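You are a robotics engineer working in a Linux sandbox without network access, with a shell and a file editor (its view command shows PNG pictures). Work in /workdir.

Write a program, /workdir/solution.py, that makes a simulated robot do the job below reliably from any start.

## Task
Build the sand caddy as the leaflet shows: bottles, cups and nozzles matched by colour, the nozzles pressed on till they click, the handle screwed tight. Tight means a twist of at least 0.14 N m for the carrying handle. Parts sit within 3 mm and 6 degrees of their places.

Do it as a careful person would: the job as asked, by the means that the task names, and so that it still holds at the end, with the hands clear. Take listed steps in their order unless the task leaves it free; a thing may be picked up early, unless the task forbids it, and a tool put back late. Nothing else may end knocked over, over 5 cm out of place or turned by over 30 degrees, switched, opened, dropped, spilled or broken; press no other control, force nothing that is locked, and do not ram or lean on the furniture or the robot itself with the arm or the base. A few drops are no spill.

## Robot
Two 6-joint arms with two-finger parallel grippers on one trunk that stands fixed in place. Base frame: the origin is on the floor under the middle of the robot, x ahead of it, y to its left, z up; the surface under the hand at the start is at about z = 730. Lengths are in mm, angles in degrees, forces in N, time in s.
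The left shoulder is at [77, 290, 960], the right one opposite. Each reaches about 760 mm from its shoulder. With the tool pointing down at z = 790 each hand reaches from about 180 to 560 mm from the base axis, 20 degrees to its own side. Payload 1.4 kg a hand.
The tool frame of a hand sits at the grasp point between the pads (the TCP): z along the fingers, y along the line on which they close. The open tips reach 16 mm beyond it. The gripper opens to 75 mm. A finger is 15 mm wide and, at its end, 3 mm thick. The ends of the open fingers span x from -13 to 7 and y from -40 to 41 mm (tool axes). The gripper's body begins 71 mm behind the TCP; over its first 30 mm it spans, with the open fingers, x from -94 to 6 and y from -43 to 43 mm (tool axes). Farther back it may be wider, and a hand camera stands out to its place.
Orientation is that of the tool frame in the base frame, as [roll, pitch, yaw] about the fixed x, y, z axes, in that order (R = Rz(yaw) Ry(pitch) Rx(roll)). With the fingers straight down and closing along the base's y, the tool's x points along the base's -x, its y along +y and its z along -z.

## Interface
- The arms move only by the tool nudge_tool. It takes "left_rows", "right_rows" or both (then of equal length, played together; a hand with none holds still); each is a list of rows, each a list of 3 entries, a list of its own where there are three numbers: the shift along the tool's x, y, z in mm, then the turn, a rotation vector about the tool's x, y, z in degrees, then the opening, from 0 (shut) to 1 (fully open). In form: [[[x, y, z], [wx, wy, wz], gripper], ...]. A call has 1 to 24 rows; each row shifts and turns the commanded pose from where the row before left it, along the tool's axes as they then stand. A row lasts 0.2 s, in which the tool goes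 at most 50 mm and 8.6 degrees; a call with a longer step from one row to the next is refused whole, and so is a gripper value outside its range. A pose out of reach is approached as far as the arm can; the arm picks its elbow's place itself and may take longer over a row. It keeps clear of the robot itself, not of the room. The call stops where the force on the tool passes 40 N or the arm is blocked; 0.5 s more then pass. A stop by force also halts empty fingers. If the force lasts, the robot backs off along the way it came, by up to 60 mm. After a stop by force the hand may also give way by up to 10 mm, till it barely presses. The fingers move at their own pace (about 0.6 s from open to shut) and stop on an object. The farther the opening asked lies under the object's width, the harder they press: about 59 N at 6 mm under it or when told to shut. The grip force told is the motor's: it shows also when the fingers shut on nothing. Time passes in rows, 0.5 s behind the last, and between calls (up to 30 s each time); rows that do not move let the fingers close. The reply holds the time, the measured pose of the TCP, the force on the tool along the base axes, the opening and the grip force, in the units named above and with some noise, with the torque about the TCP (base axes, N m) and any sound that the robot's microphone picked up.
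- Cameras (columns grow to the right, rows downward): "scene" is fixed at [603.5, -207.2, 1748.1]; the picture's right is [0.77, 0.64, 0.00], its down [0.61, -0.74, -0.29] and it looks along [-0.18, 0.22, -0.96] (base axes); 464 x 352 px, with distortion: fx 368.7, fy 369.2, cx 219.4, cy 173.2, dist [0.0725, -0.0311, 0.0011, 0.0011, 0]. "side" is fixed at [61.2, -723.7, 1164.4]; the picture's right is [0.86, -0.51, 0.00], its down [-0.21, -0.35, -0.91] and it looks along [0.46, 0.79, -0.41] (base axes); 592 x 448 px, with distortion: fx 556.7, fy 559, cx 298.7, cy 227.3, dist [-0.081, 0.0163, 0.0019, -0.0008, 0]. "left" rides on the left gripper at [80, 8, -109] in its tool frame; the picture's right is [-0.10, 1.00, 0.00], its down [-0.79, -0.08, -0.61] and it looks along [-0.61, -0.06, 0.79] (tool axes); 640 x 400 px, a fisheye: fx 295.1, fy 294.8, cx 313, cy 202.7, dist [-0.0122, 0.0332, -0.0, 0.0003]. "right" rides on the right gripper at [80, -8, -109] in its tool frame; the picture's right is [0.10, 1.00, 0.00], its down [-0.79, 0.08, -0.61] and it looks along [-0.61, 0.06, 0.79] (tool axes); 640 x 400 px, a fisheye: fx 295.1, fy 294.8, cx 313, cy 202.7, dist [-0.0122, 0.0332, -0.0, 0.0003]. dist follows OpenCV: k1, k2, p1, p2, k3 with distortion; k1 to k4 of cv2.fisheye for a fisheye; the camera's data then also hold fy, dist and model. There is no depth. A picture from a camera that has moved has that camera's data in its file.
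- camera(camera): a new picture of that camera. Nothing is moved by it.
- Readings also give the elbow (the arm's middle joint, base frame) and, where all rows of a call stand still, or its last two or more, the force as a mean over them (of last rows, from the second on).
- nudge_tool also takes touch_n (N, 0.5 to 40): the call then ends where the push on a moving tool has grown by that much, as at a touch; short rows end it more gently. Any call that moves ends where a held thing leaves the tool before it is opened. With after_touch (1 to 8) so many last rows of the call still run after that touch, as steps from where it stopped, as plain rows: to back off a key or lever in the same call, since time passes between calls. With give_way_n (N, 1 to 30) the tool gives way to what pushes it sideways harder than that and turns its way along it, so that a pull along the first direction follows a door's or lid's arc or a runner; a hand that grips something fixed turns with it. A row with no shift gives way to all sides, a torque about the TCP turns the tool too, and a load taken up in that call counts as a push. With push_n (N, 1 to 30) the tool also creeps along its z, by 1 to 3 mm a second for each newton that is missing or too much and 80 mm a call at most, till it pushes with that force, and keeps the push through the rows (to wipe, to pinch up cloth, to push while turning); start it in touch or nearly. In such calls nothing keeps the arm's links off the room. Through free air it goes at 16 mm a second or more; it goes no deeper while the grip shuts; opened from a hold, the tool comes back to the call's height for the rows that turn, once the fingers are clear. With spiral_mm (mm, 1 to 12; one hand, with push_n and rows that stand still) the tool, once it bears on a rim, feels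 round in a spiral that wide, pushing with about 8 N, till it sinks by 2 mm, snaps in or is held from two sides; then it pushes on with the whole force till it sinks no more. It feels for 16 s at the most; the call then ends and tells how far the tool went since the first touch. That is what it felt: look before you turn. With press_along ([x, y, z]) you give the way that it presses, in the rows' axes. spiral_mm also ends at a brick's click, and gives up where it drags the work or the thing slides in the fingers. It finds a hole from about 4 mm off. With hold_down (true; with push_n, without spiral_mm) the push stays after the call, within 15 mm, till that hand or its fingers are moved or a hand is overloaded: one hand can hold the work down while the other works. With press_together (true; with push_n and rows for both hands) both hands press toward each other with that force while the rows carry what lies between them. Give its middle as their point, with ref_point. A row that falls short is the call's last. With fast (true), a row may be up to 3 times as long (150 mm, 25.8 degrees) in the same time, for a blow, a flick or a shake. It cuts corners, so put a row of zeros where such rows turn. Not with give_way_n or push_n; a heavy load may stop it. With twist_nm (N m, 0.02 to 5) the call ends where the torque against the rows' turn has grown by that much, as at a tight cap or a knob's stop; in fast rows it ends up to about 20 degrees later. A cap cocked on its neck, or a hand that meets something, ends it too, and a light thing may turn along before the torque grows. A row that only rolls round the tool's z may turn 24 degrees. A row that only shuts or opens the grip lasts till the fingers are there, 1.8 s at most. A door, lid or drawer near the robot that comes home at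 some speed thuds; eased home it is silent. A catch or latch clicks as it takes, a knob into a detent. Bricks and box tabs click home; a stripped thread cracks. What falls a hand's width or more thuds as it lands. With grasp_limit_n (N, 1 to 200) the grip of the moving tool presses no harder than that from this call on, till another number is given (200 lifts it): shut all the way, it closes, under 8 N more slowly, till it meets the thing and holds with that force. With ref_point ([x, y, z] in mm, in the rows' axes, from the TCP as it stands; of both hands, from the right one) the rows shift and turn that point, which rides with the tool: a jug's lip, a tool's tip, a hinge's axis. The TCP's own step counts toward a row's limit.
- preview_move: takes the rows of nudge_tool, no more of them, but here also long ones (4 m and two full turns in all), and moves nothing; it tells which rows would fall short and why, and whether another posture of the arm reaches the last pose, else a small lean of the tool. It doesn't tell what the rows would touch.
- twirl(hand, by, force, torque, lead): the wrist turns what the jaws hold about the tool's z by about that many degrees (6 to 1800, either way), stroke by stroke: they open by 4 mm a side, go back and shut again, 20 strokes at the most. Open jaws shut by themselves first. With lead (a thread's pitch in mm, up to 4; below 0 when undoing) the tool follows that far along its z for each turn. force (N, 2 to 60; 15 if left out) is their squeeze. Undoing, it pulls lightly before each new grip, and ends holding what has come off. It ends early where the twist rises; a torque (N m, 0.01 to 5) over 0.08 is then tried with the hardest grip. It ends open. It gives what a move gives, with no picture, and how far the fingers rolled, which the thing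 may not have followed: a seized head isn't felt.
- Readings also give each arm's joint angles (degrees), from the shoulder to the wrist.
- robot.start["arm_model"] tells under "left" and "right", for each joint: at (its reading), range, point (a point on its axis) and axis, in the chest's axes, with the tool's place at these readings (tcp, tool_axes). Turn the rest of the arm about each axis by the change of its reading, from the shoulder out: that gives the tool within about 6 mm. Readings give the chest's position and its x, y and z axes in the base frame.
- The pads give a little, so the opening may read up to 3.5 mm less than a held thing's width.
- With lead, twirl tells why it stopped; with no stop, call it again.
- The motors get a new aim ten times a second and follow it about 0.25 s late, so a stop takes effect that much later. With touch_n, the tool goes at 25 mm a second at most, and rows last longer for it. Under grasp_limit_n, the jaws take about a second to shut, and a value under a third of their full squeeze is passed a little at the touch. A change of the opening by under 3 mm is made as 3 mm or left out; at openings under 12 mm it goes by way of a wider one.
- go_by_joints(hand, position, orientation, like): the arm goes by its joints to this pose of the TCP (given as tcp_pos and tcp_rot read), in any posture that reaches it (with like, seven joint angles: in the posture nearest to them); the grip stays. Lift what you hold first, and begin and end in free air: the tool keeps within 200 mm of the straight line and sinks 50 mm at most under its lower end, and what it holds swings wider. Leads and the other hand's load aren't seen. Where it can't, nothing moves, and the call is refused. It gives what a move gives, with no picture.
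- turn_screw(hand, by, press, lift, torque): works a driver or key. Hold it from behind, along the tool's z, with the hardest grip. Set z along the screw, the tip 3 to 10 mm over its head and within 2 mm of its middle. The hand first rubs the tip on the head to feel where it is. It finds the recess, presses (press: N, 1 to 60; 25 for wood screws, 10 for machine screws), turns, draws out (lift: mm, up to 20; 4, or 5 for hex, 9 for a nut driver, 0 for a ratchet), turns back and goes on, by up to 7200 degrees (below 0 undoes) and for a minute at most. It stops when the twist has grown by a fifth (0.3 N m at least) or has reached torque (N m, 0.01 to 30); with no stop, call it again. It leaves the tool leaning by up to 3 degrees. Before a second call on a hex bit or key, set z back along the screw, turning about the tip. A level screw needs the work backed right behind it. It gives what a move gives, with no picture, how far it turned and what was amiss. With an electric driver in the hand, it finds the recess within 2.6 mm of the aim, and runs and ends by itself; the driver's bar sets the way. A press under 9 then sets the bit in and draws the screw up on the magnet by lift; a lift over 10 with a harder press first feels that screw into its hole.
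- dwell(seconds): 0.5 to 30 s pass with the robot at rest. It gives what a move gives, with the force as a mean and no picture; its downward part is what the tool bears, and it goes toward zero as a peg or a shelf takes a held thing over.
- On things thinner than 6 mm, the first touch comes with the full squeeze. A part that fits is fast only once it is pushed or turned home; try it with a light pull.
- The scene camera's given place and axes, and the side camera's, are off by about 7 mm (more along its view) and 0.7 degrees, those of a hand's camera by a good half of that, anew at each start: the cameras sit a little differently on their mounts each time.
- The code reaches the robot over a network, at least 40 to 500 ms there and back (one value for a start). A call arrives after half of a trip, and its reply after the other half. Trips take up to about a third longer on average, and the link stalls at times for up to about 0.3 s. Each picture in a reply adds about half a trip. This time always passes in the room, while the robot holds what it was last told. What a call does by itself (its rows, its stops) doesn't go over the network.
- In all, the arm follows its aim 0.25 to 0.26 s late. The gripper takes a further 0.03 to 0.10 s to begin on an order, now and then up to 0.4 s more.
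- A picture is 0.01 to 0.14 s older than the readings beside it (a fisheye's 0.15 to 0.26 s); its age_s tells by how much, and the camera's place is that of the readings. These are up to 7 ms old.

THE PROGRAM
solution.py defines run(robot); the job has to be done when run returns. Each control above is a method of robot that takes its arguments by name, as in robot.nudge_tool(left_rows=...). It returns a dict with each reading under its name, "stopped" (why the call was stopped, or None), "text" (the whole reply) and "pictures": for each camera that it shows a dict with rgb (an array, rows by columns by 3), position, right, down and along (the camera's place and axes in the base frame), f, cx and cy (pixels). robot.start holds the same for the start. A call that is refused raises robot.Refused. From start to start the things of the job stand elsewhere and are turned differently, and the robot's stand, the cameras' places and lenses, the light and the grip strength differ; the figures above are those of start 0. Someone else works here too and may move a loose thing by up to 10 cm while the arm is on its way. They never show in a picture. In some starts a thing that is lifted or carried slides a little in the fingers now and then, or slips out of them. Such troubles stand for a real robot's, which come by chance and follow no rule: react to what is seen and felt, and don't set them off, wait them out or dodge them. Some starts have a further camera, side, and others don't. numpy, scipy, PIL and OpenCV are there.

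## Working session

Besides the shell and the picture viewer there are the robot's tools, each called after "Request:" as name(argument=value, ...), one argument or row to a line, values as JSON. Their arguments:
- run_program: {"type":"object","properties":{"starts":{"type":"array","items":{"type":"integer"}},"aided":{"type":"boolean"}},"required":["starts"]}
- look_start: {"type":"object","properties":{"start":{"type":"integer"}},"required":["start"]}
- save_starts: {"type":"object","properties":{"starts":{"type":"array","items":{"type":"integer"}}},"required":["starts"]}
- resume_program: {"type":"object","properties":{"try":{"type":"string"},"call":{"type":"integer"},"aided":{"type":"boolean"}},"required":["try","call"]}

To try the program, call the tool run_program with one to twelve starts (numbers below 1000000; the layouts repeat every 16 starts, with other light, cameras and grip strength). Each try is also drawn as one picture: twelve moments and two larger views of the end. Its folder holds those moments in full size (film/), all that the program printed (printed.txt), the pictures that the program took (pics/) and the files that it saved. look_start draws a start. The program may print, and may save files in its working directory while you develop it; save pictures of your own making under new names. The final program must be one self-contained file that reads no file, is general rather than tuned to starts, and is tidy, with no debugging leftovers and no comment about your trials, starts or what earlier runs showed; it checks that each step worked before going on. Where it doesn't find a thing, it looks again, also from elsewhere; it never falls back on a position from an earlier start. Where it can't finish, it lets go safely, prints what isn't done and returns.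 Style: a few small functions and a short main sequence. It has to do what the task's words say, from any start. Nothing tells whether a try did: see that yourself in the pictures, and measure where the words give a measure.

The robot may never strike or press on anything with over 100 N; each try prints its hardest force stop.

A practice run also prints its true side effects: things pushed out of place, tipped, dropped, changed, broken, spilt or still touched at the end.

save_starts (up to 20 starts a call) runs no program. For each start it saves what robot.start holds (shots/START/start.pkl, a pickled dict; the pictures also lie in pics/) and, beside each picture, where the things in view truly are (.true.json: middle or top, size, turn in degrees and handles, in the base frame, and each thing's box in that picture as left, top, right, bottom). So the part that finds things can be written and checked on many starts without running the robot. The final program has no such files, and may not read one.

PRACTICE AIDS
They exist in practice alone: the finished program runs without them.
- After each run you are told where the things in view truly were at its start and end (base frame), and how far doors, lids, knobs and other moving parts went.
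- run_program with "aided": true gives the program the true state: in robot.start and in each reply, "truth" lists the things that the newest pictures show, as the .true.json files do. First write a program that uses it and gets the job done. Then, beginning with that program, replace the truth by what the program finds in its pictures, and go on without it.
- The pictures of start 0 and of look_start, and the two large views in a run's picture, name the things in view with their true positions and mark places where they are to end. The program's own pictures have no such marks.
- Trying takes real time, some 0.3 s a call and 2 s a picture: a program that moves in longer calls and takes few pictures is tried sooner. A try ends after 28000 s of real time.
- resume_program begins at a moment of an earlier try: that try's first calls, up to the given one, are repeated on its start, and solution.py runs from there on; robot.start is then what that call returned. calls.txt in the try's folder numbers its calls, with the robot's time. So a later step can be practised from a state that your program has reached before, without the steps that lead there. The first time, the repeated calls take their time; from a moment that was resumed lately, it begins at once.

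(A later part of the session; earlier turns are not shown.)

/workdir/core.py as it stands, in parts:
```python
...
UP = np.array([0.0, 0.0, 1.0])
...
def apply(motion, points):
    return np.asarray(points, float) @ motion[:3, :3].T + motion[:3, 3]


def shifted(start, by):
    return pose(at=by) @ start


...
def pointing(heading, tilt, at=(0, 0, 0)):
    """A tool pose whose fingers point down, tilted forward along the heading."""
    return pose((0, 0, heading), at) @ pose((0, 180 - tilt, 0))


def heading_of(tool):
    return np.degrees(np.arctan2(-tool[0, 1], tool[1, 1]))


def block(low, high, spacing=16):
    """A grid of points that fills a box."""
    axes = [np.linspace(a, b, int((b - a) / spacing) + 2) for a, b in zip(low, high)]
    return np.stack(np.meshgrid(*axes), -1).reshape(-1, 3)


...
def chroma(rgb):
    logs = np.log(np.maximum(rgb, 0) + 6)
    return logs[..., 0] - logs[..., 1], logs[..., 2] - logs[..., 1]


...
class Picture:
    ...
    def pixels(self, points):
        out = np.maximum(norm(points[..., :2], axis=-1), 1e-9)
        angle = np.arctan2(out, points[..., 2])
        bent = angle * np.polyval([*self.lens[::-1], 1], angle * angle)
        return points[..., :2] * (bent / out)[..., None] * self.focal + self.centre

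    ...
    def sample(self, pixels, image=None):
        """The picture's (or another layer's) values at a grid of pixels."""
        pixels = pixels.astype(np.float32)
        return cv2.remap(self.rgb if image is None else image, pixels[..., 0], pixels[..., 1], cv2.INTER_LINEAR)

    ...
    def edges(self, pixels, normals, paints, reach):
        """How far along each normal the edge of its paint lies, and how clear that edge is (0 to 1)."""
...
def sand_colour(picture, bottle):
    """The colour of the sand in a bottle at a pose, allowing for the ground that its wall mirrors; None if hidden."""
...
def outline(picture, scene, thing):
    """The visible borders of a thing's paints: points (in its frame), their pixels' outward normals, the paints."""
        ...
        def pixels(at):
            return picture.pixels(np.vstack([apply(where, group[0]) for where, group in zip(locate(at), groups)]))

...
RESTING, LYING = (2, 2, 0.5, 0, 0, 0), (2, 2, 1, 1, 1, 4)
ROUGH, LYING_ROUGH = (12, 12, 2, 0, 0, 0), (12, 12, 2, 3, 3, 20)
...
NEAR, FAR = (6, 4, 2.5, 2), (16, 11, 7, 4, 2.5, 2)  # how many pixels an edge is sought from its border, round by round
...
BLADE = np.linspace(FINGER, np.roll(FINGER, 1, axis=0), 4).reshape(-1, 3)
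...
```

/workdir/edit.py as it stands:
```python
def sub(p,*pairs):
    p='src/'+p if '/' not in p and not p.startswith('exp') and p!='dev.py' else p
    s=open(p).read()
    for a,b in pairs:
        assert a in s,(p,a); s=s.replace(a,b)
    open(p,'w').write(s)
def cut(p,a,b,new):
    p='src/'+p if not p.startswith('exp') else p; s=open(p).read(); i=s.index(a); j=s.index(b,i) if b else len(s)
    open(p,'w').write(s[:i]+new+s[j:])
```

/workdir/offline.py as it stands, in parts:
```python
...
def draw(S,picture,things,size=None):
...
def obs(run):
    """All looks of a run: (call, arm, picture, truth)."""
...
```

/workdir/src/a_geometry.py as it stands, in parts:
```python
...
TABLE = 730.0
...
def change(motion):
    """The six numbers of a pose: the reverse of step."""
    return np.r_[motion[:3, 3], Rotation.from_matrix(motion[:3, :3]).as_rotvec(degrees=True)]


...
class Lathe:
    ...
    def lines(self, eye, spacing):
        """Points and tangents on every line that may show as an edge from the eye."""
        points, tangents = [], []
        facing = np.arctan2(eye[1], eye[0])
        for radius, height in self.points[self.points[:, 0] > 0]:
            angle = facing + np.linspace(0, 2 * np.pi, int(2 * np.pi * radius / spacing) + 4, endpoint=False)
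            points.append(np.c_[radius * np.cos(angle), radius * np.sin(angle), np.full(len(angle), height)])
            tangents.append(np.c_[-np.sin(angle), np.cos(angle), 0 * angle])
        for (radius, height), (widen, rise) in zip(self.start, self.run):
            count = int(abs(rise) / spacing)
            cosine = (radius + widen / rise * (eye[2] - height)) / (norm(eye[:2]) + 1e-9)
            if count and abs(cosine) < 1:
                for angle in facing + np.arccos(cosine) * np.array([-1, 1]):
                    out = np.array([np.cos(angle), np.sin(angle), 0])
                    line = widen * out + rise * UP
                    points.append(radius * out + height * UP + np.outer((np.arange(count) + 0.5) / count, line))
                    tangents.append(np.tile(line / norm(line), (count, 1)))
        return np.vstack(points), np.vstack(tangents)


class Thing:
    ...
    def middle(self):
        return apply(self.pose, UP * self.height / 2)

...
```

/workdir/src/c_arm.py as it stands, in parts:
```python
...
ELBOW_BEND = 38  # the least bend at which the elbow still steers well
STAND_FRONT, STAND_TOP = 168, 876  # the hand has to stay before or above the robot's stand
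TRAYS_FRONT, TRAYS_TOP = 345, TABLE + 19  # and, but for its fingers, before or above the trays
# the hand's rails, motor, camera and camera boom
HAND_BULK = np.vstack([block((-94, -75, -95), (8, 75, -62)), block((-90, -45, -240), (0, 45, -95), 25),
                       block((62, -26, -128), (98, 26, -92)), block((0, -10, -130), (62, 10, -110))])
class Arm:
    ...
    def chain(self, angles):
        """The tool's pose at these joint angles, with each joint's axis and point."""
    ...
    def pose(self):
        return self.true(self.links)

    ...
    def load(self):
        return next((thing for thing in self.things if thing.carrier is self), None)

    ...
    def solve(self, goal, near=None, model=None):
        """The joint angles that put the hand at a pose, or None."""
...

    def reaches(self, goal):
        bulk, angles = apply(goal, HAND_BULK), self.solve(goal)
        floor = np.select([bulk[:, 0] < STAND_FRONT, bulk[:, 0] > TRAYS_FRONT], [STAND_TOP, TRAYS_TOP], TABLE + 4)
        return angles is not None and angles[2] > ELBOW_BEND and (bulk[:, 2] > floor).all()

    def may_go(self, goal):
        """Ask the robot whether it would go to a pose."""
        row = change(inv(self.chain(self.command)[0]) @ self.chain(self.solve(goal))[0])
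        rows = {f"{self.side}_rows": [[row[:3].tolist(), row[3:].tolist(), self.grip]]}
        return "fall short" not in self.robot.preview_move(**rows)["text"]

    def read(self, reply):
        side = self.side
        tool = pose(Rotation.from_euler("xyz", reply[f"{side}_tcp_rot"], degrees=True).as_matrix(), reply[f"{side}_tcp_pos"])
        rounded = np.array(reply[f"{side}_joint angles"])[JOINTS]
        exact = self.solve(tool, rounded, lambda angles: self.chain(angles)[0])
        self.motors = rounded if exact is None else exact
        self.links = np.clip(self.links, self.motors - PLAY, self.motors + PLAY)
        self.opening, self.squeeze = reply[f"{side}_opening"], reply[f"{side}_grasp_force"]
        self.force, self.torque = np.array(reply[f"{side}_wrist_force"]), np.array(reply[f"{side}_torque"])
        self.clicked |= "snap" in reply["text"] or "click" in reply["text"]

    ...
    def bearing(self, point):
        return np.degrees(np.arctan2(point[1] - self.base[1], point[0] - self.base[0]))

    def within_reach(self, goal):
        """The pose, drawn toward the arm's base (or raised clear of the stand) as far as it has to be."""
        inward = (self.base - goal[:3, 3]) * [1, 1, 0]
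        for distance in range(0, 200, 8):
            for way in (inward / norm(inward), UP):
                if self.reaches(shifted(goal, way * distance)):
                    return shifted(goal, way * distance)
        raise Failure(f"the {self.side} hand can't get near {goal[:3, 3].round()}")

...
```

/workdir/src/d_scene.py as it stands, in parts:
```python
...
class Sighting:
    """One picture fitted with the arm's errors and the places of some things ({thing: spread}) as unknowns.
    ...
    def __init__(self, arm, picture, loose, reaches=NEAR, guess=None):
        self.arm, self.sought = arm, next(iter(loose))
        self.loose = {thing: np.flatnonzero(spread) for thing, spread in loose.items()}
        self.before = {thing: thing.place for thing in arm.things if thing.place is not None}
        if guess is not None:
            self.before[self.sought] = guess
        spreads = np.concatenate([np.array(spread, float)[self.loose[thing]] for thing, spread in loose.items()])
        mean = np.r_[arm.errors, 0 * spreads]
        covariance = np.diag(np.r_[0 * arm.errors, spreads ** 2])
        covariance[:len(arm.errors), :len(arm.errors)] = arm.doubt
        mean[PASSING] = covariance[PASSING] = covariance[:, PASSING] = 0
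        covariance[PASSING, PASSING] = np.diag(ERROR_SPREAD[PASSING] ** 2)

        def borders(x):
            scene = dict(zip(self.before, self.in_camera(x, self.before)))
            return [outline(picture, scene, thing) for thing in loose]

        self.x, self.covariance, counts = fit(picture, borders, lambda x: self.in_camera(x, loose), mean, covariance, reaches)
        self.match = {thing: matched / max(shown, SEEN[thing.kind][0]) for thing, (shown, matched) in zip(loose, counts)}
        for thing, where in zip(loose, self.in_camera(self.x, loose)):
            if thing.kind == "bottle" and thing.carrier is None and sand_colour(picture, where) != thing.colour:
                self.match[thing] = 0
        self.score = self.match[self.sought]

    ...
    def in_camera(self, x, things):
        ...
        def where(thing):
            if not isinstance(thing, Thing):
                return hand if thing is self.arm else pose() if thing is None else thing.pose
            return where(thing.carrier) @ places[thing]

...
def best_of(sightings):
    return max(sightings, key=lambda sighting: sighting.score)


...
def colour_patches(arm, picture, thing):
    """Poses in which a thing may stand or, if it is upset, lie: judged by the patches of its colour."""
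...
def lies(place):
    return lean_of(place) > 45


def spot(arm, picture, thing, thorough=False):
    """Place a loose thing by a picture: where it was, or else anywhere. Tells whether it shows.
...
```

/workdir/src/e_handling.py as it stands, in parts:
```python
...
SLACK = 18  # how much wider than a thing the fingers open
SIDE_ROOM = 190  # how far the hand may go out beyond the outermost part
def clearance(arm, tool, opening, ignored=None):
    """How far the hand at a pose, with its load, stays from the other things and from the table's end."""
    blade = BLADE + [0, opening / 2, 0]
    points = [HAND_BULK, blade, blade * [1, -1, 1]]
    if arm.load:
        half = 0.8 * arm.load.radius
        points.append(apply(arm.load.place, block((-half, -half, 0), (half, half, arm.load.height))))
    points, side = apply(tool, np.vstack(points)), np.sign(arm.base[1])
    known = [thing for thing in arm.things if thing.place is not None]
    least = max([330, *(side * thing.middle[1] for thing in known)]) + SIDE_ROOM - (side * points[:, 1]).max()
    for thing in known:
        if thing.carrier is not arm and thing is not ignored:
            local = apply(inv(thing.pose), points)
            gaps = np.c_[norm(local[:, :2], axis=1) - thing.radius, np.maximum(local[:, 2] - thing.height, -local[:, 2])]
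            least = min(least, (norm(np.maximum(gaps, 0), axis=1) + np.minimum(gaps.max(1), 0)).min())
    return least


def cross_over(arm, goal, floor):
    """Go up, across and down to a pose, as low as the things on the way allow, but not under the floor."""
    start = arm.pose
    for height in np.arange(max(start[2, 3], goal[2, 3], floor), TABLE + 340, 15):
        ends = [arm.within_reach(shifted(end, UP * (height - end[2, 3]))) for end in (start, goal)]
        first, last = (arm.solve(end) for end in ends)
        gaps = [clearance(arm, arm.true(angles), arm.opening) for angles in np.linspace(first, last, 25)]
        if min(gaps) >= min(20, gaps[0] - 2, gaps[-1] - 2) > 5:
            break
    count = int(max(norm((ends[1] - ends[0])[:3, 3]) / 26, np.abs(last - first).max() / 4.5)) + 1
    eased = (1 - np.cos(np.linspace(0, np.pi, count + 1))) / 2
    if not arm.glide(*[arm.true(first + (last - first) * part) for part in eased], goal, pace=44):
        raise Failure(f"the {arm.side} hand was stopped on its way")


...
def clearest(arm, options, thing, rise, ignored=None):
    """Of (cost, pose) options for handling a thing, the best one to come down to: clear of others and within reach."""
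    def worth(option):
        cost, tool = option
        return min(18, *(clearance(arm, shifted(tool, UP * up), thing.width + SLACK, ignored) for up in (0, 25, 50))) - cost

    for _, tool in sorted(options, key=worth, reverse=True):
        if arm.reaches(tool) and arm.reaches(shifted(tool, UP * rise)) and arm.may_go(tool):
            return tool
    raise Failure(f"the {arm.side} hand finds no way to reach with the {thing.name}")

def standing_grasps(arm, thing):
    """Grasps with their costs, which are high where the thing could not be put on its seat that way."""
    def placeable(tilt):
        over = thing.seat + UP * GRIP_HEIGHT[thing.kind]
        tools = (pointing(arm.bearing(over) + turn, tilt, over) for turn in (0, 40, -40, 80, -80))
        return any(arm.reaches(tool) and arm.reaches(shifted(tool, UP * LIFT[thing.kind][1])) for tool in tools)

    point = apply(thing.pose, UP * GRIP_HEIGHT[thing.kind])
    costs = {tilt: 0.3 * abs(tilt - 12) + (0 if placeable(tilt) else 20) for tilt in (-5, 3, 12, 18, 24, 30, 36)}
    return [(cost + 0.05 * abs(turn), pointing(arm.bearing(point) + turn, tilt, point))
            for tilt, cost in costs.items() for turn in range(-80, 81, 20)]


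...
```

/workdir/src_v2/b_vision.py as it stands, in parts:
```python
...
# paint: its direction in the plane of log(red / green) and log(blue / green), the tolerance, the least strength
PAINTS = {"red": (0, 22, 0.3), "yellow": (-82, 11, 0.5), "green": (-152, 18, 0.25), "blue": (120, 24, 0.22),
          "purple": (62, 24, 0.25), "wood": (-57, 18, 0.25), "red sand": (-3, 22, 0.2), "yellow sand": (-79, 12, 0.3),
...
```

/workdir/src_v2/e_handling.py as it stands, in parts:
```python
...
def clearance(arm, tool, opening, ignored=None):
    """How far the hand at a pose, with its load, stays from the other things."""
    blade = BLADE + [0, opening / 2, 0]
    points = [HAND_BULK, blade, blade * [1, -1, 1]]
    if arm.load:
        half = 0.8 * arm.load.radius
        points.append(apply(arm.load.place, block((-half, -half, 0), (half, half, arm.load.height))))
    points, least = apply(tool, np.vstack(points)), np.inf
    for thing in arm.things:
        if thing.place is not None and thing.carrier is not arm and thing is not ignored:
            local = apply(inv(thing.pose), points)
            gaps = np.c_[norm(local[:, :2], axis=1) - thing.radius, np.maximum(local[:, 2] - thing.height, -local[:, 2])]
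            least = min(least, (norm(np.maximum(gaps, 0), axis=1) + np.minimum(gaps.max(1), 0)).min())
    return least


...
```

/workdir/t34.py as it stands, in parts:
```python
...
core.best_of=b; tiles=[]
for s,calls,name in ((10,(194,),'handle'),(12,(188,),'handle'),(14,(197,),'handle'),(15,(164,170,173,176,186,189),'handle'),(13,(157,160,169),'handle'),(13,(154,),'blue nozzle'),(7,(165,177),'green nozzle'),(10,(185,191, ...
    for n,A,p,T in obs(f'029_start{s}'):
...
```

View /workdir/pics/m.png

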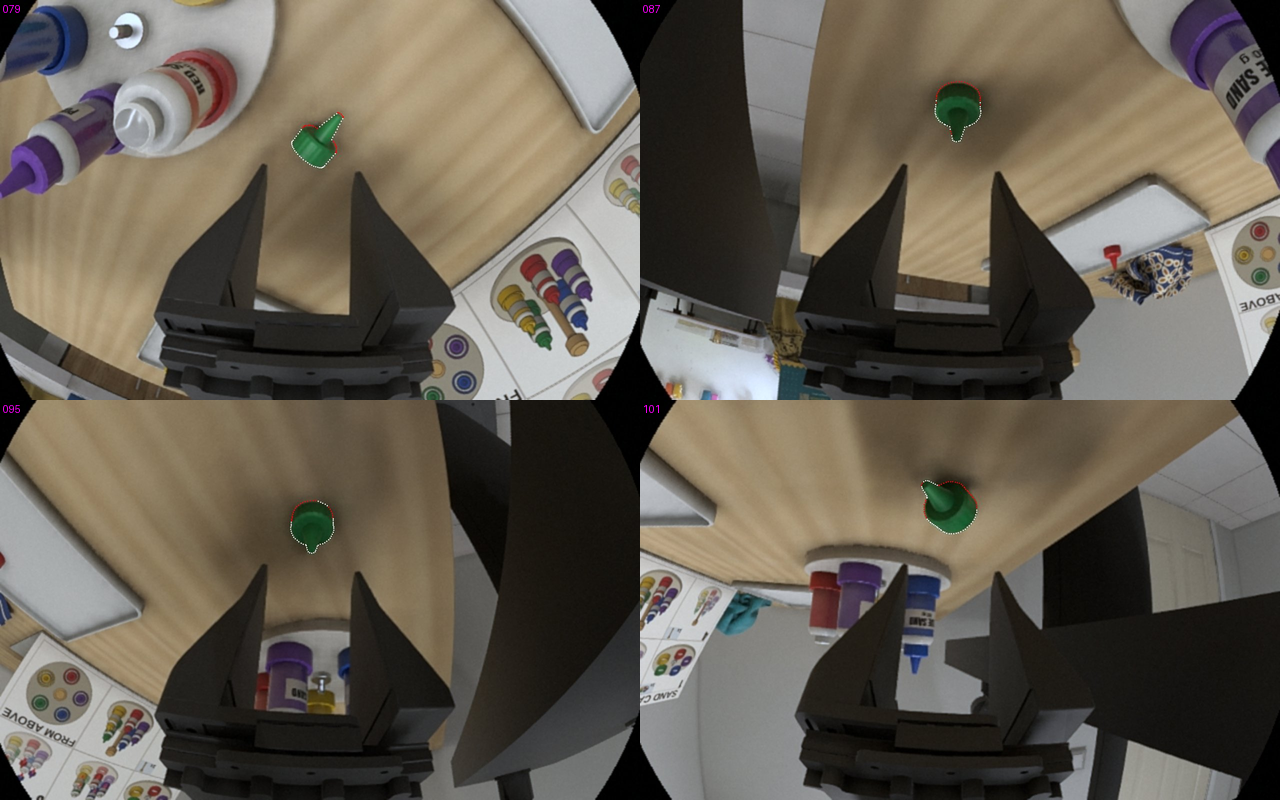

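```bash
cd /workdir && cat > t35.py <<'E'
from offline import *
import collections,re
D=[];
for s in (10,3):
    out,L,R=pickle.load(open(f'runs/031_start{s}/prev.pkl','rb'))
    for side,g,q,text in out:
        A=L if side=='left' else R
        D.append((A,g,q,text))
print(collections.Counter(re.sub(r'[-\d.]+ (mm|degrees)','',t)[:150] for *_,t in D).most_common(12))
ok=np.array(['fall short' not in t for *_,t in D]); mine=np.array([A.reaches(g) for A,g,q,t in D]); body=np.array(["robot's body" in t for *_,t in D])
print('ok&mine',(ok&mine).sum(),'ok&!mine',(ok&~mine).sum(),'bad&mine',(~ok&mine).sum(),'bad&!mine',(~ok&~mine).sum())
print(L.points,L.limits)
for (A,g,q,t),o,m in list(zip(D,ok,mine)):
    if m and not o and np.random.rand()<0.25: print(A.side,g[:3,3].round(),round(heading_of(g)-A.bearing(g[:3,3])),round(np.degrees(np.arctan2(g[:3,2]@pose((0,0,heading_of(g)))[:3,0],-g[2,2]))),q.round(),t[t.find('short:'):][:100])
E
python3 t35.py; cat > t36.py <<'E'
from offline import *
for n,A,p,T in obs('030_start1'):
    if n in (364,412):
        t=[t for t in A.things if t.name=='green nozzle'][0]; t.upset=True; spot(A,p,t) or None
        import core; 
        S=best_of(Sighting(A,p,{t:LYING_ROUGH if lies(g) else ROUGH},FAR,g) for g in colour_patches(A,p,t))
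        scene=dict(zip(S.before,S.in_camera(S.x,S.before))); pts,nr,pa=outline(p,scene,t); uv=p.pixels(apply(scene[t],pts)); off,w=p.edges(uv,nr,pa,2)
        for i in range(0,len(uv),5):
            a,b=p.sample((uv[i]+nr[i]*np.array([[-2],[2.5]]))[None])[0]; za,zb=(complex(*chroma(c)) for c in (a,b))
            print(n,uv[i].round(),a.round(),b.round(),f'in {abs(za):.2f} {np.angle(za,deg=True):.0f} out {abs(zb):.2f} {np.angle(zb,deg=True):.0f} off {off[i]:.1f} w {w[i]:.1f}')
E
python3 t36.py
```

```text
[('every row is in reach', 1587), ("left hand would fall short: row 2 (row 2: the arm would meet the robot's body; short by  and ; no clear posture reaches the last pose from here; it do", 144), ("right hand would fall short: row 2 (row 2: the arm would meet the robot's body; short by  and ; no clear posture reaches the last pose from here; it d", 143), ("right hand would fall short: row 2 (row 2: the arm would meet the robot's body; short by  and ; no clear posture reaches the last pose from here)", 69), ("left hand would fall short: row 2 (row 2: the arm would meet the robot's body; short by  and ; no clear posture reaches the last pose from here)", 57)]
ok&mine 1302 ok&!mine 285 bad&mine 46 bad&!mine 367
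[[  60.22  300.08  919.1 ]
 [  77.22  289.47  960.  ]
 [ 143.6   248.04 1212.1 ]
 [ 356.85  115.06 1189.4 ]
 [ 389.04   94.94 1114.7 ]
 [ 354.85  116.06 1080.2 ]] [[-148.  173.]
 [ -88.  118.]
 [   2.  175.]
 [ -88.   88.]
 [   2.  178.]
 [-118.  118.]]
left [200. 339. 874.] 23 5 [-19. -20. 145.  50.  92.  19.] short: row 2 (row 2: the arm would meet the robot's body; short by 15.0 mm and 0.0 degrees; no clear
left [230. 325. 934.] -12 27 [-11. -40. 142.  51.  83. -13.] short: row 2 (row 2: the arm would meet the robot's body; short by 12.0 mm and 0.0 degrees; no clear
left [210. 280. 841.] -56 21 [  1. -27. 157.  40.  71. -60.] short: row 2 (row 2: the arm would meet the robot's body; short by 4.0 mm and 0.0 degrees; no clear 
right [ 194. -302.  854.] -81 31 [ 19. -23. 153.  57. 120. 103.] short: row 2 (row 2: the arm would meet the robot's body; short by 15.0 mm and 0.0 degrees; no clear
right [ 191. -286.  896.] -47 34 [ 30. -45. 153.  60. 122.  68.] short: row 2 (row 2: the arm would meet the robot's body; short by 6.0 mm and 0.0 degrees; no clear 
right [ 218. -290.  890.] -17 26 [  8. -42. 152.  45.  99.  19.] short: row 2 (row 2: the arm would meet the robot's body; short by 52.0 mm and 0.0 degrees; no clear
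left [200. 198. 841.] -84 -11 [ 59.  -4. 145.  44. 100. -61.] short: row 2 (row 2: the arm would meet the robot's body; short by 30.0 mm and 0.0 degrees; no clear
left [206. 366. 837.] 75 19 [-20. -19. 153.  42. 109.  79.] short: row 2 (row 2: the arm would meet the robot's body; short by 9.0 mm and 0.0 degrees; no clear 
left [210. 244. 851.] 7 22 [ 21. -33. 158.  33.  93.   8.] short: row 2 (row 2: the arm would meet the robot's body; short by 39.0 mm and 0.0 degrees; no clear
right [ 202. -326.  840.] -27 6 [-14. -17. 152.  40.  93.  23.] short: row 2 (row 2: the arm would meet the robot's body; short by 19.0 mm and 0.0 degrees; no clear
right [ 200. -232.  856.] 87 -23 [ 59.  -1. 144.  51. 108. -52.] short: row 2 (row 2: the arm would meet the robot's body; short by 23.0 mm and 0.0 degrees; no clear
right [ 225. -330.  898.] -12 34 [ -4. -50. 155.  41. 100.  15.] short: row 2 (row 2: the arm would meet the robot's body; short by 50.0 mm and 0.0 degrees; no clear
364 [319.  81.] [42. 44. 26.] [104.  90.  70.] in 0.47 -95 out 0.27 -59 off 0.0 w 0.0
364 [306.  84.] [35. 41. 21.] [90. 78. 59.] in 0.56 -104 out 0.29 -62 off 0.0 w 0.0
364 [298.  91.] [36. 44. 22.] [81. 72. 55.] in 0.61 -107 out 0.26 -64 off 0.0 w 0.0
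364 [339.  93.] [37. 48. 25.] [67. 57. 42.] in 0.59 -113 out 0.31 -61 off 0.0 w 0.0
364 [331.  85.] [35. 41. 20.] [95. 83. 64.] in 0.60 -103 out 0.27 -62 off 0.0 w 0.0
364 [295. 109.] [41. 96. 55.] [77. 68. 51.] in 0.93 -146 out 0.28 -65 off -0.0 w 1.0
364 [297. 118.] [34. 81. 43.] [94. 84. 64.] in 0.98 -144 out 0.28 -68 off 0.4 w 1.0
364 [330. 125.] [25. 58. 30.] [80. 71. 55.] in 0.90 -142 out 0.25 -65 off 0.2 w 1.0
364 [338. 118.] [32. 62. 35.] [76. 66. 50.] in 0.77 -139 out 0.28 -64 off 0.0 w 1.0
364 [305. 124.] [26. 62. 32.] [95. 84. 65.] in 0.96 -142 out 0.26 -63 off 0.3 w 1.0
364 [314. 141.] [29. 61. 30.] [100.  87.  67.] in 0.89 -137 out 0.27 -60 off -0.2 w 1.0
364 [340. 100.] [39. 54. 29.] [59. 52. 38.] in 0.61 -119 out 0.31 -68 off 0.0 w 0.0
364 [340. 110.] [42. 77. 46.] [63. 56. 41.] in 0.72 -140 out 0.31 -69 off 0.1 w 1.0
364 [295. 104.] [38. 77. 41.] [75. 66. 49.] in 0.85 -139 out 0.29 -65 off -0.9 w 1.0
364 [323. 131.] [31. 60. 30.] [81. 72. 54.] in 0.84 -133 out 0.29 -68 off -0.0 w 1.0
364 [310. 129.] [31. 50. 24.] [88. 75. 57.] in 0.73 -124 out 0.30 -59 off -0.6 w 1.0
412 [329. 125.] [31. 82. 40.] [163. 147. 120.] in 1.08 -143 out 0.22 -64 off -0.2 w 1.0
412 [335. 114.] [35. 71. 36.] [151. 136. 109.] in 0.87 -137 out 0.23 -64 off 0.2 w 1.0
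412 [336. 103.] [47. 68. 37.] [129. 112.  89.] in 0.64 -122 out 0.26 -60 off 0.0 w 0.0
412 [303. 131.] [52. 96. 60.] [160. 144. 116.] in 0.72 -143 out 0.23 -64 off -0.2 w 1.0
412 [313. 133.] [46. 99. 58.] [149. 134. 103.] in 0.87 -145 out 0.27 -67 off -0.1 w 1.0
412 [325. 129.] [34. 92. 48.] [160. 145. 117.] in 1.07 -146 out 0.23 -65 off -0.1 w 1.0
412 [319.  83.] [19. 33. 14.] [44. 39. 27.] in 0.79 -122 out 0.31 -69 off 0.0 w 0.0
412 [308.  81.] [11. 18.  4.] [44. 37. 26.] in 0.98 -110 out 0.33 -64 off 0.0 w 0.0
412 [286.  97.] [39. 74. 43.] [131. 118.  94.] in 0.76 -139 out 0.24 -66 off -0.1 w 1.0
412 [284. 109.] [42. 55. 26.] [152. 136. 109.] in 0.67 -111 out 0.24 -64 off 0.0 w 0.0
412 [287. 119.] [45. 72. 39.] [161. 143. 115.] in 0.70 -128 out 0.24 -61 off -0.4 w 1.0
412 [287.  80.] [24. 52. 21.] [87. 79. 62.] in 1.02 -131 out 0.24 -68 off 0.1 w 1.0
412 [281.  86.] [25. 49. 19.] [111.  97.  76.] in 0.99 -127 out 0.27 -60 off -0.3 w 1.0
412 [295. 125.] [42. 96. 54.] [152. 137. 106.] in 0.93 -145 out 0.26 -68 off 0.2 w 1.0
412 [331.  95.] [47. 67. 37.] [114. 102.  82.] in 0.62 -121 out 0.23 -63 off 0.0 w 0.0
412 [325.  89.] [22. 37. 14.] [55. 49. 35.] in 0.88 -119 out 0.30 -67 off 0.0 w 0.0
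412 [285.  94.] [43. 96. 54.] [126. 113.  89.] in 0.90 -144 out 0.24 -63 off -0.1 w 1.0
412 [295.  84.] [30. 67. 34.] [46. 41. 28.] in 0.93 -140 out 0.34 -74 off -0.5 w 1.0
```

```bash
cd /workdir && cat > t35.py <<'E'
from offline import *
D=[];
for s in (10,3):
    out,L,R=pickle.load(open(f'runs/031_start{s}/prev.pkl','rb'))
    for side,g,q,text in out: D.append((L if side=='left' else R,g,q,text))
ok=np.array(['fall short' not in t for *_,t in D])
def seg(P,a,b):
    t=np.clip((P-a)@(b-a)/((b-a)@(b-a)),0,1); return norm(P-a-t[:,None]*(b-a),axis=1).min()
blade=np.vstack([BLADE+[0,26,0],(BLADE+[0,26,0])*[1,-1,1]])
parts={'rails':block((-94,-75,-95),(8,75,-62)),'railsN':block((-20,-60,-95),(8,60,-62)),'motor':block((-90,-45,-240),(0,45,-95),25),'cam':block((62,-26,-128),(98,26,-92)),'camc':np.array([[80,0,-109.]])}
F=[]
for A,g,q,t in D:
    _,ax,pt=A.chain(q); f={}
    for k,P in parts.items():
        P=apply(g,P); gap=np.c_[P[:,0]-160,P[:,2]-870]; f[k+'_stand']=(norm(np.maximum(gap,0),axis=1)+np.minimum(gap.max(1),0)).min()
        f[k+'_base']=seg(P,A.base-UP*50,A.base+UP*40); f[k+'_upper']=seg(P,pt[1],pt[2])
    f['q3']=-q[2]; F.append(f)
keys=list(F[0]); X=np.array([[f[k] for k in keys] for f in F]); left=np.ones(len(X),bool)
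for r in range(4):
    best=None
    for i,k in enumerate(keys):
        for th in np.unique(X[left&~ok,i].round()):
            m=left&(X[:,i]<th); sc=(m&~ok).sum()-1.0*(m&ok).sum()
            if best is None or sc>best[0]: best=(sc,k,th,(m&~ok).sum(),(m&ok).sum(),m)
    print(best[:5]); left&=~best[5]
print('remaining bad',(left&~ok).sum(),'ok',(left&ok).sum())
for i in np.flatnonzero(left&~ok)[:15]: print(D[i][1][:3,3].round(),D[i][2].round(),X[i].round(),D[i][3].split('short by')[1][:8])
print(keys)
for k in ('camc_stand','camc_base','camc_upper','rails_stand','railsN_stand'): i=keys.index(k); print(k,'ok lowest',np.sort(X[ok,i])[[0,5,20,50]])
E
python3 t35.py
```

```text
(np.float64(231.0), 'motor_stand', np.float64(21.0), np.int64(262), np.int64(31))
(np.float64(33.0), 'q3', np.float64(-155.0), np.int64(64), np.int64(31))
(np.float64(11.0), 'camc_base', np.float64(76.0), np.int64(14), np.int64(3))
(np.float64(7.0), 'railsN_stand', np.float64(-0.0), np.int64(8), np.int64(1))
remaining bad 65 ok 1521
[189. 211. 827.] [ 49. -15. 154.  43. 117.  95.] [   9.   80.   69.    9.   95.   84.   42.  110.   91.   -6.  147.  147.   17.  182.  179. -154.]  30.0 mm
[243. 330. 751.] [ -8.  16. 148.  13.  90.  -5.] [  67.  174.  190.   68.  174.  190.   76.  174.  138.  -20.   81.  105.   -2.  102.  132. -148.]  12.0 mm
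[205. 218. 826.] [ 35. -10. 150.  35.  85. -42.] [  17.  104.   94.   17.  112.  101.   51.  123.  103.   35.   97.   85.   60.  124.  115. -150.]  13.0 mm
[272. 438. 771.] [-35.  12. 146.   6.  80. -30.] [  69.  188.  197.   70.  192.  200.   72.  167.  132.  -20.  131.  149.    1.  166.  184. -146.]  20.0 mm
[229. 461. 754.] [-43.  19. 142.  11.  89.  -9.] [   9.  209.  219.   17.  209.  219.   29.  197.  156.  -37.  115.  133.  -10.  141.  163. -142.]  26.0 mm
[233. 212. 877.] [ 27. -20. 144.  39.  94.  12.] [  70.  154.  135.   72.  154.  135.  104.  157.  139.   66.   61.   41.   88.   91.   71. -144.]  6.0 mm 
[194. 312. 796.] [-27.  30. 133.  49.  77.  20.] [  -6.  125.  148.    6.  129.  150.   34.  156.  161.   39.   95.   82.   68.  131.  114. -133.]  8.0 mm 
[269. 145. 757.] [ 46.  14. 154. -10. 116.  47.] [  42.  170.  194.   43.  179.  201.   26.  142.  120.  -46.  165.  195.  -18.  198.  229. -154.]  68.0 mm
[197. 324. 857.] [  8. -15. 148.  50.  93. -49.] [  45.   73.   55.   47.   84.   66.   81.  103.   83.   83.  102.   88.  101.  130.  118. -148.]  7.0 mm 
[193. 330. 873.] [  7. -10. 142.  57.  96. -38.] [  59.   85.   69.   62.   94.   76.   97.  114.   94.  105.   92.   78.  125.  122.  106. -142.]  8.0 mm 
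[294. 432. 779.] [-31.  11. 144.   5.  83. -19.] [  80.  213.  216.   83.  214.  217.   87.  180.  143.   -5.  132.  147.   23.  166.  181. -144.]  4.0 mm 
[223. 240. 788.] [   8.    1.  153.   32.   63. -105.] [  -8.   98.   98.   11.  115.  124.   32.  128.  108.   73.  180.  191.  106.  213.  224. -153.]  9.0 mm 
[242. 162. 770.] [ 29.  13. 144.  24.  65. -94.] [  -6.  153.  157.   36.  168.  176.   33.  183.  143.  113.  221.  227.  147.  252.  263. -144.]  6.0 mm 
[ 194. -305.  853.] [-47.  -2. 150.  50.  67.  49.] [  -8.   58.   47.   28.   73.   61.   22.   92.   77.   94.  110.   95.  123.  141.  127. -150.]  52.0 mm
[ 195. -239.  765.] [  3.  16. 150.  24.  81.  41.] [  -7.   99.  128.    3.  109.  134.   24.  125.  114.   -1.  105.  104.   20.  132.  137. -150.]  4.0 mm 
['rails_stand', 'rails_base', 'rails_upper', 'railsN_stand', 'railsN_base', 'railsN_upper', 'motor_stand', 'motor_base', 'motor_upper', 'cam_stand', 'cam_base', 'cam_upper', 'camc_stand', 'camc_base', 'camc_upper', 'q3']
camc_stand ok lowest [-71.51  -8.43   0.86  11.49]
camc_base ok lowest [ 66.62  80.03  97.97 103.38]
camc_upper ok lowest [61.99 71.54 82.49 93.09]
rails_stand ok lowest [-41.81 -33.14 -10.31  -3.08]
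railsN_stand ok lowest [-32.59 -10.22   4.69  11.11]
```

```bash
cd /workdir && cat > t35b.py <<'E'
exec(open('t35.py').read().split('blade=')[0])
F=[]
for A,g,q,t in D:
    _,ax,pt=A.chain(q); P=apply(g,HAND_BULK)
    low=lambda top:P[P[:,2]<top,0].min() if (P[:,2]<top).any() else 999
    F.append([low(876),low(885),low(895),seg(P,pt[1],pt[2]),seg(P,A.base-UP*50,A.base+UP*40),q[2],A.reaches(g),norm((P-A.base)[:,:2],axis=1).min()])
F=np.array(F); base=F[:,6]>0
print('now',(base&~ok).sum(),(base&ok).sum())
for name,i,ths in (('upper',3,(50,60,70,80,90)),('base',4,(50,60,70,80,90)),('r',7,(40,50,60,70,80,90,100))):
    for th in ths: m=base&(F[:,i]>th); print(name,th,(m&~ok).sum(),(m&ok).sum())
for th in (150,153,156): m=base&(F[:,5]<th); print('q3',th,(m&~ok).sum(),(m&ok).sum())
m=base&(F[:,3]>75)
for i in np.flatnonzero(m&~ok): print(D[i][1][:3,3].round(),D[i][2].round(),F[i].round(),D[i][3].split('short by')[1][:8])
E
python3 t35b.py
```

```text
now 46 1302
upper 50 17 1287
upper 60 15 1255
upper 70 10 1217
upper 80 8 1159
upper 90 3 1097
base 50 24 1298
base 60 18 1294
base 70 14 1276
base 80 11 1250
base 90 8 1219
r 40 28 1295
r 50 23 1289
r 60 17 1275
r 70 14 1249
r 80 11 1213
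r 90 8 1166
r 100 4 1101
q3 150 22 1251
q3 153 31 1277
q3 156 34 1299
[205. 218. 826.] [ 35. -10. 150.  35.  85. -42.] [999. 999. 129.  85.  97. 150.   1.  97.]  13.0 mm
[ 196. -400.  826.] [-55.  -8. 151.  38.  86.  72.] [999.  77.  77.  85.  94. 151.   1.  94.]  44.0 mm
[200. 198. 838.] [ 38. -15. 150.  38.  80. -58.] [999. 999. 999.  81.  95. 150.   1.  95.]  15.0 mm
[200. 198. 841.] [ 59.  -4. 145.  44. 100. -61.] [999.  83.  82.  85. 100. 145.   1. 100.]  30.0 mm
[196. 215. 820.] [ 16. -10. 153.  37.  89.  70.] [999. 132. 132.  80.  85. 153.   1.  85.]  16.0 mm
[189. 127. 842.] [ 52. -10. 146.  29.  80. -32.] [999. 999. 999.  88. 101. 146.   1. 101.]  26.0 mm
[212. 134. 834.] [ 47.  -3. 142.  32.  77. -55.] [999. 999. 144. 131. 145. 142.   1. 145.]  5.0 mm 
[ 203. -446.  854.] [-49.  -8. 140.  41.  98.  51.] [999. 999. 999. 112. 131. 140.   1. 131.]  4.0 mm 
[ 203. -128.  835.] [ 43.   0. 139.  44.  66. -96.] [999. 273. 168. 131. 149. 139.   1. 149.]  7.0 mm 
```

```bash
cd /workdir && cat > t35c.py <<'E'
exec(open('t35.py').read().split('blade=')[0])
PP=[(apply(g,HAND_BULK),A,q) for A,g,q,t in D]; base=np.array([A.reaches(g) for A,g,q,t in D])
for front in (168,176):
  for top in (876,890,900):
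    for r in (60,70,80,90):
        m=base&np.array([((P[:,0]>front)|(P[:,2]>top)).all() and norm((P-A.base)[:,:2],axis=1).min()>r for P,A,q in PP]); print(front,top,r,(m&~ok).sum(),(m&ok).sum())
A=D[0][0]
for xy in ((223,341),(227,301),(200,300)):
    print(xy)
    for tilt in (-35,-28,-20,-12,-5,3,12,24):
        row=''
        for turn in range(-80,81,20):
            g=pointing(A.bearing(xy)+turn,tilt,(*xy,788)); good=True
            for up in (0,50,90):
                gg=shifted(g,UP*up); P=apply(gg,HAND_BULK); good&=bool(A.reaches(gg)) and ((P[:,0]>168)|(P[:,2]>896)).all() and norm((P-A.base)[:,:2],axis=1).min()>75
            row+='#' if good else '.'
        seat=np.array([310,60,802.]); 
        print('  ',tilt,row,' seat',' '.join(''.join('#' if A.reaches(pointing(A.bearing(s)+turn,tilt,s)) and A.reaches(pointing(A.bearing(s)+turn,tilt,s+UP*85)) else '.' for turn in range(-100,101,20)) for s in (seat,seat+(50,-110,0))))
E
python3 t35c.py
```

```text
168 876 60 17 1275
168 876 70 14 1249
168 876 80 11 1213
168 876 90 8 1166
168 890 60 10 1227
168 890 70 9 1203
168 890 80 6 1171
168 890 90 5 1129
168 900 60 3 1194
168 900 70 3 1173
168 900 80 2 1144
168 900 90 1 1104
176 876 60 17 1202
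176 876 70 14 1176
176 876 80 11 1140
176 876 90 8 1093
176 890 60 10 1152
176 890 70 9 1128
176 890 80 6 1096
176 890 90 5 1054
176 900 60 3 1111
176 900 70 3 1090
176 900 80 2 1061
176 900 90 1 1023
(223, 341)
   -35 .######..  seat .#.......## #.........#
   -28 .######..  seat .##.....### #.........#
   -20 .######..  seat ####...#### ##.......##
   -12 .........  seat ########### ##.......##
   -5 .........  seat ########### ###.....###
   3 .........  seat ########### ###########
   12 .........  seat ########### ###########
   24 .........  seat ########### ###########
(227, 301)
   -35 .#######.  seat .#.......## #.........#
   -28 .#######.  seat .##.....### #.........#
   -20 .#######.  seat ####...#### ##.......##
   -12 .........  seat ########### ##.......##
   -5 .........  seat ########### ###.....###
   3 .........  seat ########### ###########
   12 .........  seat ########### ###########
   24 .........  seat ########### ###########
(200, 300)
   -35 ..#####..  seat .#.......## #.........#
   -28 ..#####..  seat .##.....### #.........#
   -20 ....#....  seat ####...#### ##.......##
   -12 .........  seat ########### ##.......##
   -5 .........  seat ########### ###.....###
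   3 .........  seat ########### ###########
   12 .........  seat ########### ###########
   24 .........  seat ########### ###########
```

```bash
cd /workdir && grep -n -A4 "glide call 247" runs/030_start10/dev.txt | cut -c1-160; grep -n "blue bottle:" runs/030_start10/dev.txt | cut -c1-120 | tail -12; ls runs/030_start10/fit | tail -8; cat > t37.py <<'E'
from offline import *
tiles=[]
for n,A,p,T in obs('030_start10'):
    if n in (249,255,261,267):
        t=[t for t in A.things if t.name=='blue bottle'][0]; t.place=pose(at=(236.3,343.6,732))
        S=Sighting(A,p,{t:RESTING},FAR); print(n,S.score,sand_colour(p,S.in_camera(S.x,[t])[0])); tiles.append(draw(S,p,[t],500))
cv2.imwrite('pics/m.png',np.vstack([np.hstack(tiles[:2]),np.hstack(tiles[2:])]))
E
python3 t37.py
```

```text
217:   glide call 247 t 311.3 to [236.34 343.65 841.06] miss [-1.52 -0.2  -0.2 ] dq [-0.2  -0.26  0.29  0.07 -0.06  0.22] lead [-0.22  0.56  0.29 -0.49  0.18  0
218-   fit 83 call 249 blue bottle:0.38 moved [-1.99  1.52  0.06] pass [ 0.   -0.16  0.04] 0.1s
219-   best of 2 (lean 0) 84 call 249 blue bottle:0.38 moved [-1.99  1.52  0.06] pass [ 0.   -0.16  0.04] 0.1s
220-   fit 85 call 249 green bottle:0.78 moved [-0.87 -0.99 -0.11] pass [-0.06 -0.01 -0.07] 0.1s
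221-   fit 86 call 249 red bottle:0.85 moved [-0.06 -1.22  0.06] pass [-0.04  0.04  0.04] 0.1s
129:   fit 47 call 160 blue bottle:0.37 moved [-3.29  1.98 -0.1 ] pass [-0.07 -0.22 -0.06] 0.1s
130:   best of 2 (lean 0) 48 call 160 blue bottle:0.38 moved [ 5.64  5.18 -0.98] pass [ 0.01 -0.   -0.04] 0.1s
147:   best of 1 (lean 0) 58 call 178 blue bottle:0.76 moved [ 4.95 10.01 -1.1 ] pass [ 0.   -0.02 -0.04] 0.1s
158:   fit 59 call 189 blue bottle:0.39 moved [-2.41  2.3   0.02] pass [-0.03 -0.2   0.02] 0.1s
159:   best of 2 (lean 0) 60 call 189 blue bottle:0.39 moved [-2.41  2.3   0.02] pass [-0.03 -0.2   0.02] 0.1s
176:   best of 1 (lean 0) 70 call 207 blue bottle:0.76 moved [ 5.14 10.32 -1.  ] pass [ 0.   -0.02 -0.04] 0.1s
187:   fit 71 call 218 blue bottle:0.38 moved [-2.25  2.36  0.01] pass [-0.02 -0.2   0.01] 0.1s
188:   best of 2 (lean 0) 72 call 218 blue bottle:0.39 moved [ 5.77  5.   -0.53] pass [ 0.01 -0.   -0.02] 0.1s
205:   best of 1 (lean 0) 82 call 236 blue bottle:0.76 moved [ 5.02 10.04 -0.94] pass [ 0.   -0.02 -0.04] 0.1s
218:   fit 83 call 249 blue bottle:0.38 moved [-1.99  1.52  0.06] pass [ 0.   -0.16  0.04] 0.1s
219:   best of 2 (lean 0) 84 call 249 blue bottle:0.38 moved [-1.99  1.52  0.06] pass [ 0.   -0.16  0.04] 0.1s
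237:   best of 1 (lean 0) 95 call 267 blue bottle:0.76 moved [ 5.03  9.93 -0.94] pass [ 0.   -0.02 -0.04] 0.1s
088.jpg
089.jpg
090.jpg
091.jpg
092.jpg
093.jpg
094.jpg
095.jpg
249 0.3805970149253731 blue
255 0 None
261 0.3181818181818182 blue
267 0.7647058823529411 blue
```

View /workdir/pics/m.png

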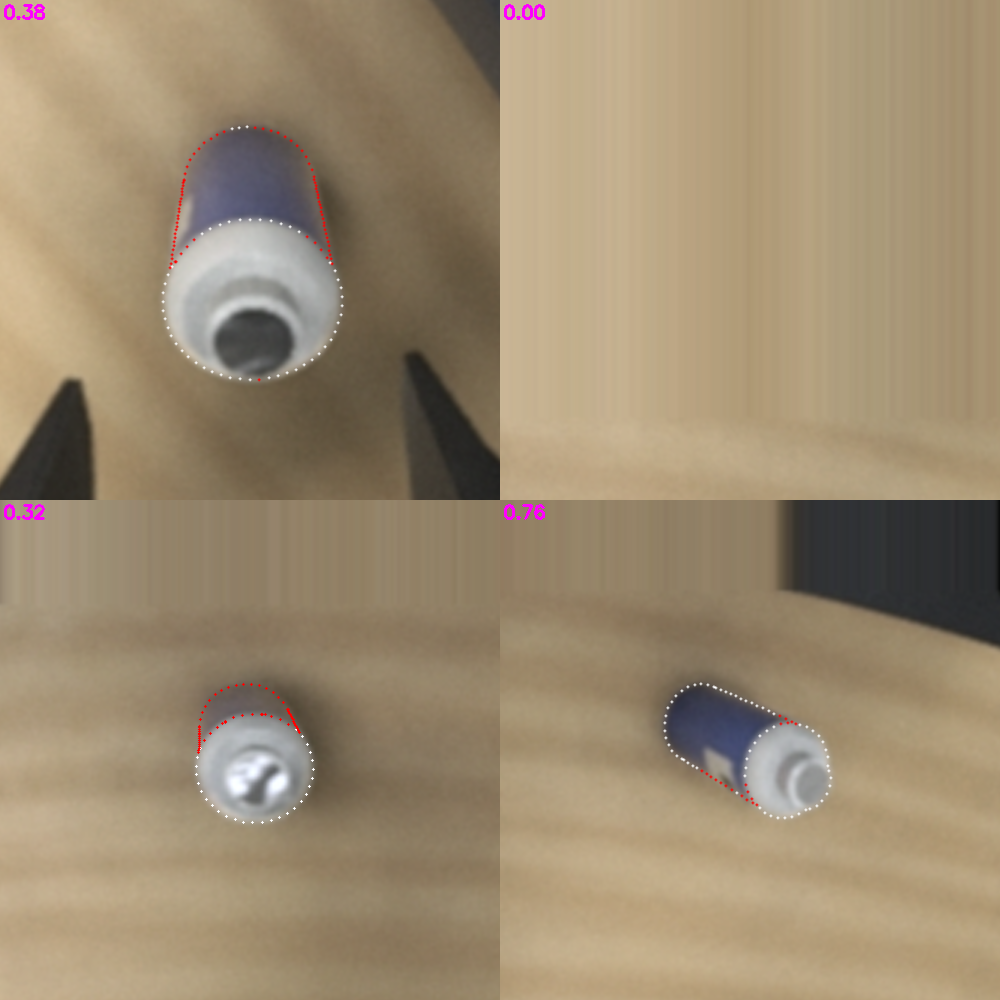

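```bash
cd /workdir && python3 - <<'E'
from edit import *
sub('a_geometry.py',('count = int(abs(rise) / spacing)','count = int(abs(rise) / spacing * norm(eye[:2]) / norm(eye - UP * height))'))
sub('b_vision.py',('"green": (-152, 18, 0.25)','"green": (-140, 29, 0.25)'))
sub('d_scene.py',('''        for thing, where in zip(loose, self.in_camera(self.x, loose)):
            if thing.kind == "bottle" and thing.carrier is None and sand_colour(picture, where) != thing.colour:
                self.match[thing] = 0
''','''        if guess is not None and self.sought.kind == "bottle" and self.sought.carrier is None:
            self.match[self.sought] *= sand_colour(picture, *self.in_camera(self.x, [self.sought])) == self.sought.colour
'''))
sub('c_arm.py',('''STAND_FRONT, STAND_TOP = 168, 876  # the hand has to stay before or above the robot's stand
''','''STAND_FRONT, STAND_TOP, BASE_RADIUS = 168, 900, 70  # the hand has to stay before or above the robot's stand, off its base
'''))
cut('c_arm.py','    def reaches','    def read','''    def reaches(self, goal):
        angles = self.solve(goal)
        if angles is None or angles[2] < ELBOW_BEND:
            return False
        (x, _, z), read = apply(goal, HAND_BULK).T, apply(self.chain(angles)[0], HAND_BULK)
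        off_stand = (read[:, 0] > STAND_FRONT) | (read[:, 2] > STAND_TOP)
        off_base = norm((read - self.base)[:, :2], axis=1) > BASE_RADIUS
        return (off_stand & off_base & (z > np.where(x > TRAYS_FRONT, TRAYS_TOP, TABLE + 4))).all()

    def may_go(self, *goals):
        """Ask the robot whether it would go through some poses."""
        tools = [self.chain(angles)[0] for angles in (self.command, *map(self.solve, goals))]
        rows = [change(inv(here) @ there).tolist() for here, there in zip(tools, tools[1:])]
        reply = self.robot.preview_move(**{f"{self.side}_rows": [[row[:3], row[3:], self.grip] for row in rows]})
        return "fall short" not in reply["text"]

''')
sub('c_arm.py',('''drawn toward the arm's base (or raised clear of the stand) as far as it has to be."""''','''moved toward the arm's base, up, or away from the base as far as it has to be."""'''),
('for way in (inward / norm(inward), UP):','for way in (inward / norm(inward), UP, -inward / norm(inward)):'))
sub('e_handling.py',
(' from the other things and from the table\'s end."""',' from the other things."""'),
('''    points, side = apply(tool, np.vstack(points)), np.sign(arm.base[1])
    known = [thing for thing in arm.things if thing.place is not None]
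    least = max([330, *(side * thing.middle[1] for thing in known)]) + SIDE_ROOM - (side * points[:, 1]).max()
    for thing in known:
        if thing.carrier is not arm and thing is not ignored:
''','''    points, least = apply(tool, np.vstack(points)), np.inf
    for thing in arm.things:
        if thing.place is not None and thing.carrier is not arm and thing is not ignored:
'''),
('''    def worth(option):
        cost, tool = option
        return min(18, *(clearance(arm, shifted(tool, UP * up), thing.width + SLACK, ignored) for up in (0, 25, 50))) - cost

    for _, tool in sorted(options, key=worth, reverse=True):
        if arm.reaches(tool) and arm.reaches(shifted(tool, UP * rise)) and arm.may_go(tool):
            return tool
''','''    side = np.sign(arm.base[1])
    wall = max([330, *(side * other.middle[1] for other in arm.things if other.place is not None)]) + SIDE_ROOM

    def worth(option):
        cost, tool = option
        gaps = [clearance(arm, shifted(tool, UP * up), thing.width + SLACK, ignored) for up in (0, 25, 50)]
        return min(18, wall - (side * apply(tool, HAND_BULK)[:, 1]).max(), *gaps) - cost

    for _, tool in sorted(options, key=worth, reverse=True):
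        way_down = [shifted(tool, UP * up) for up in (rise, rise / 2, 0)]
        if all(map(arm.reaches, way_down)) and arm.may_go(*way_down):
            return tool
'''),
('for tilt in (-5, 3, 12, 18, 24, 30, 36)}','for tilt in (-28, -20, -12, -5, 3, 12, 18, 24, 30, 36)}'),
('for turn in (0, 40, -40, 80, -80))\n','for turn in (0, 60, -60, 100, -100))\n'),
('''        ends = [arm.within_reach(shifted(end, UP * (height - end[2, 3]))) for end in (start, goal)]
''','''        ends = [arm.within_reach(shifted(end, UP * (height - end[2, 3]))) for end in (start, goal)]
'''))
E
grep -n "def cross_over" -A16 src/e_handling.py
```

```text
29:def cross_over(arm, goal, floor):
30-    """Go up, across and down to a pose, as low as the things on the way allow, but not under the floor."""
31-    start = arm.pose
32-    for height in np.arange(max(start[2, 3], goal[2, 3], floor), TABLE + 340, 15):
33-        ends = [arm.within_reach(shifted(end, UP * (height - end[2, 3]))) for end in (start, goal)]
34-        first, last = (arm.solve(end) for end in ends)
35-        gaps = [clearance(arm, arm.true(angles), arm.opening) for angles in np.linspace(first, last, 25)]
36-        if min(gaps) >= min(20, gaps[0] - 2, gaps[-1] - 2) > 5:
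37-            break
38-    count = int(max(norm((ends[1] - ends[0])[:3, 3]) / 26, np.abs(last - first).max() / 4.5)) + 1
39-    eased = (1 - np.cos(np.linspace(0, np.pi, count + 1))) / 2
40-    if not arm.glide(*[arm.true(first + (last - first) * part) for part in eased], goal, pace=44):
41-        raise Failure(f"the {arm.side} hand was stopped on its way")
42-
43-
44-def park(arm):
45-    berth = pointing(0, 10, (300, 1.1 * arm.base[1], TABLE + 240))
```

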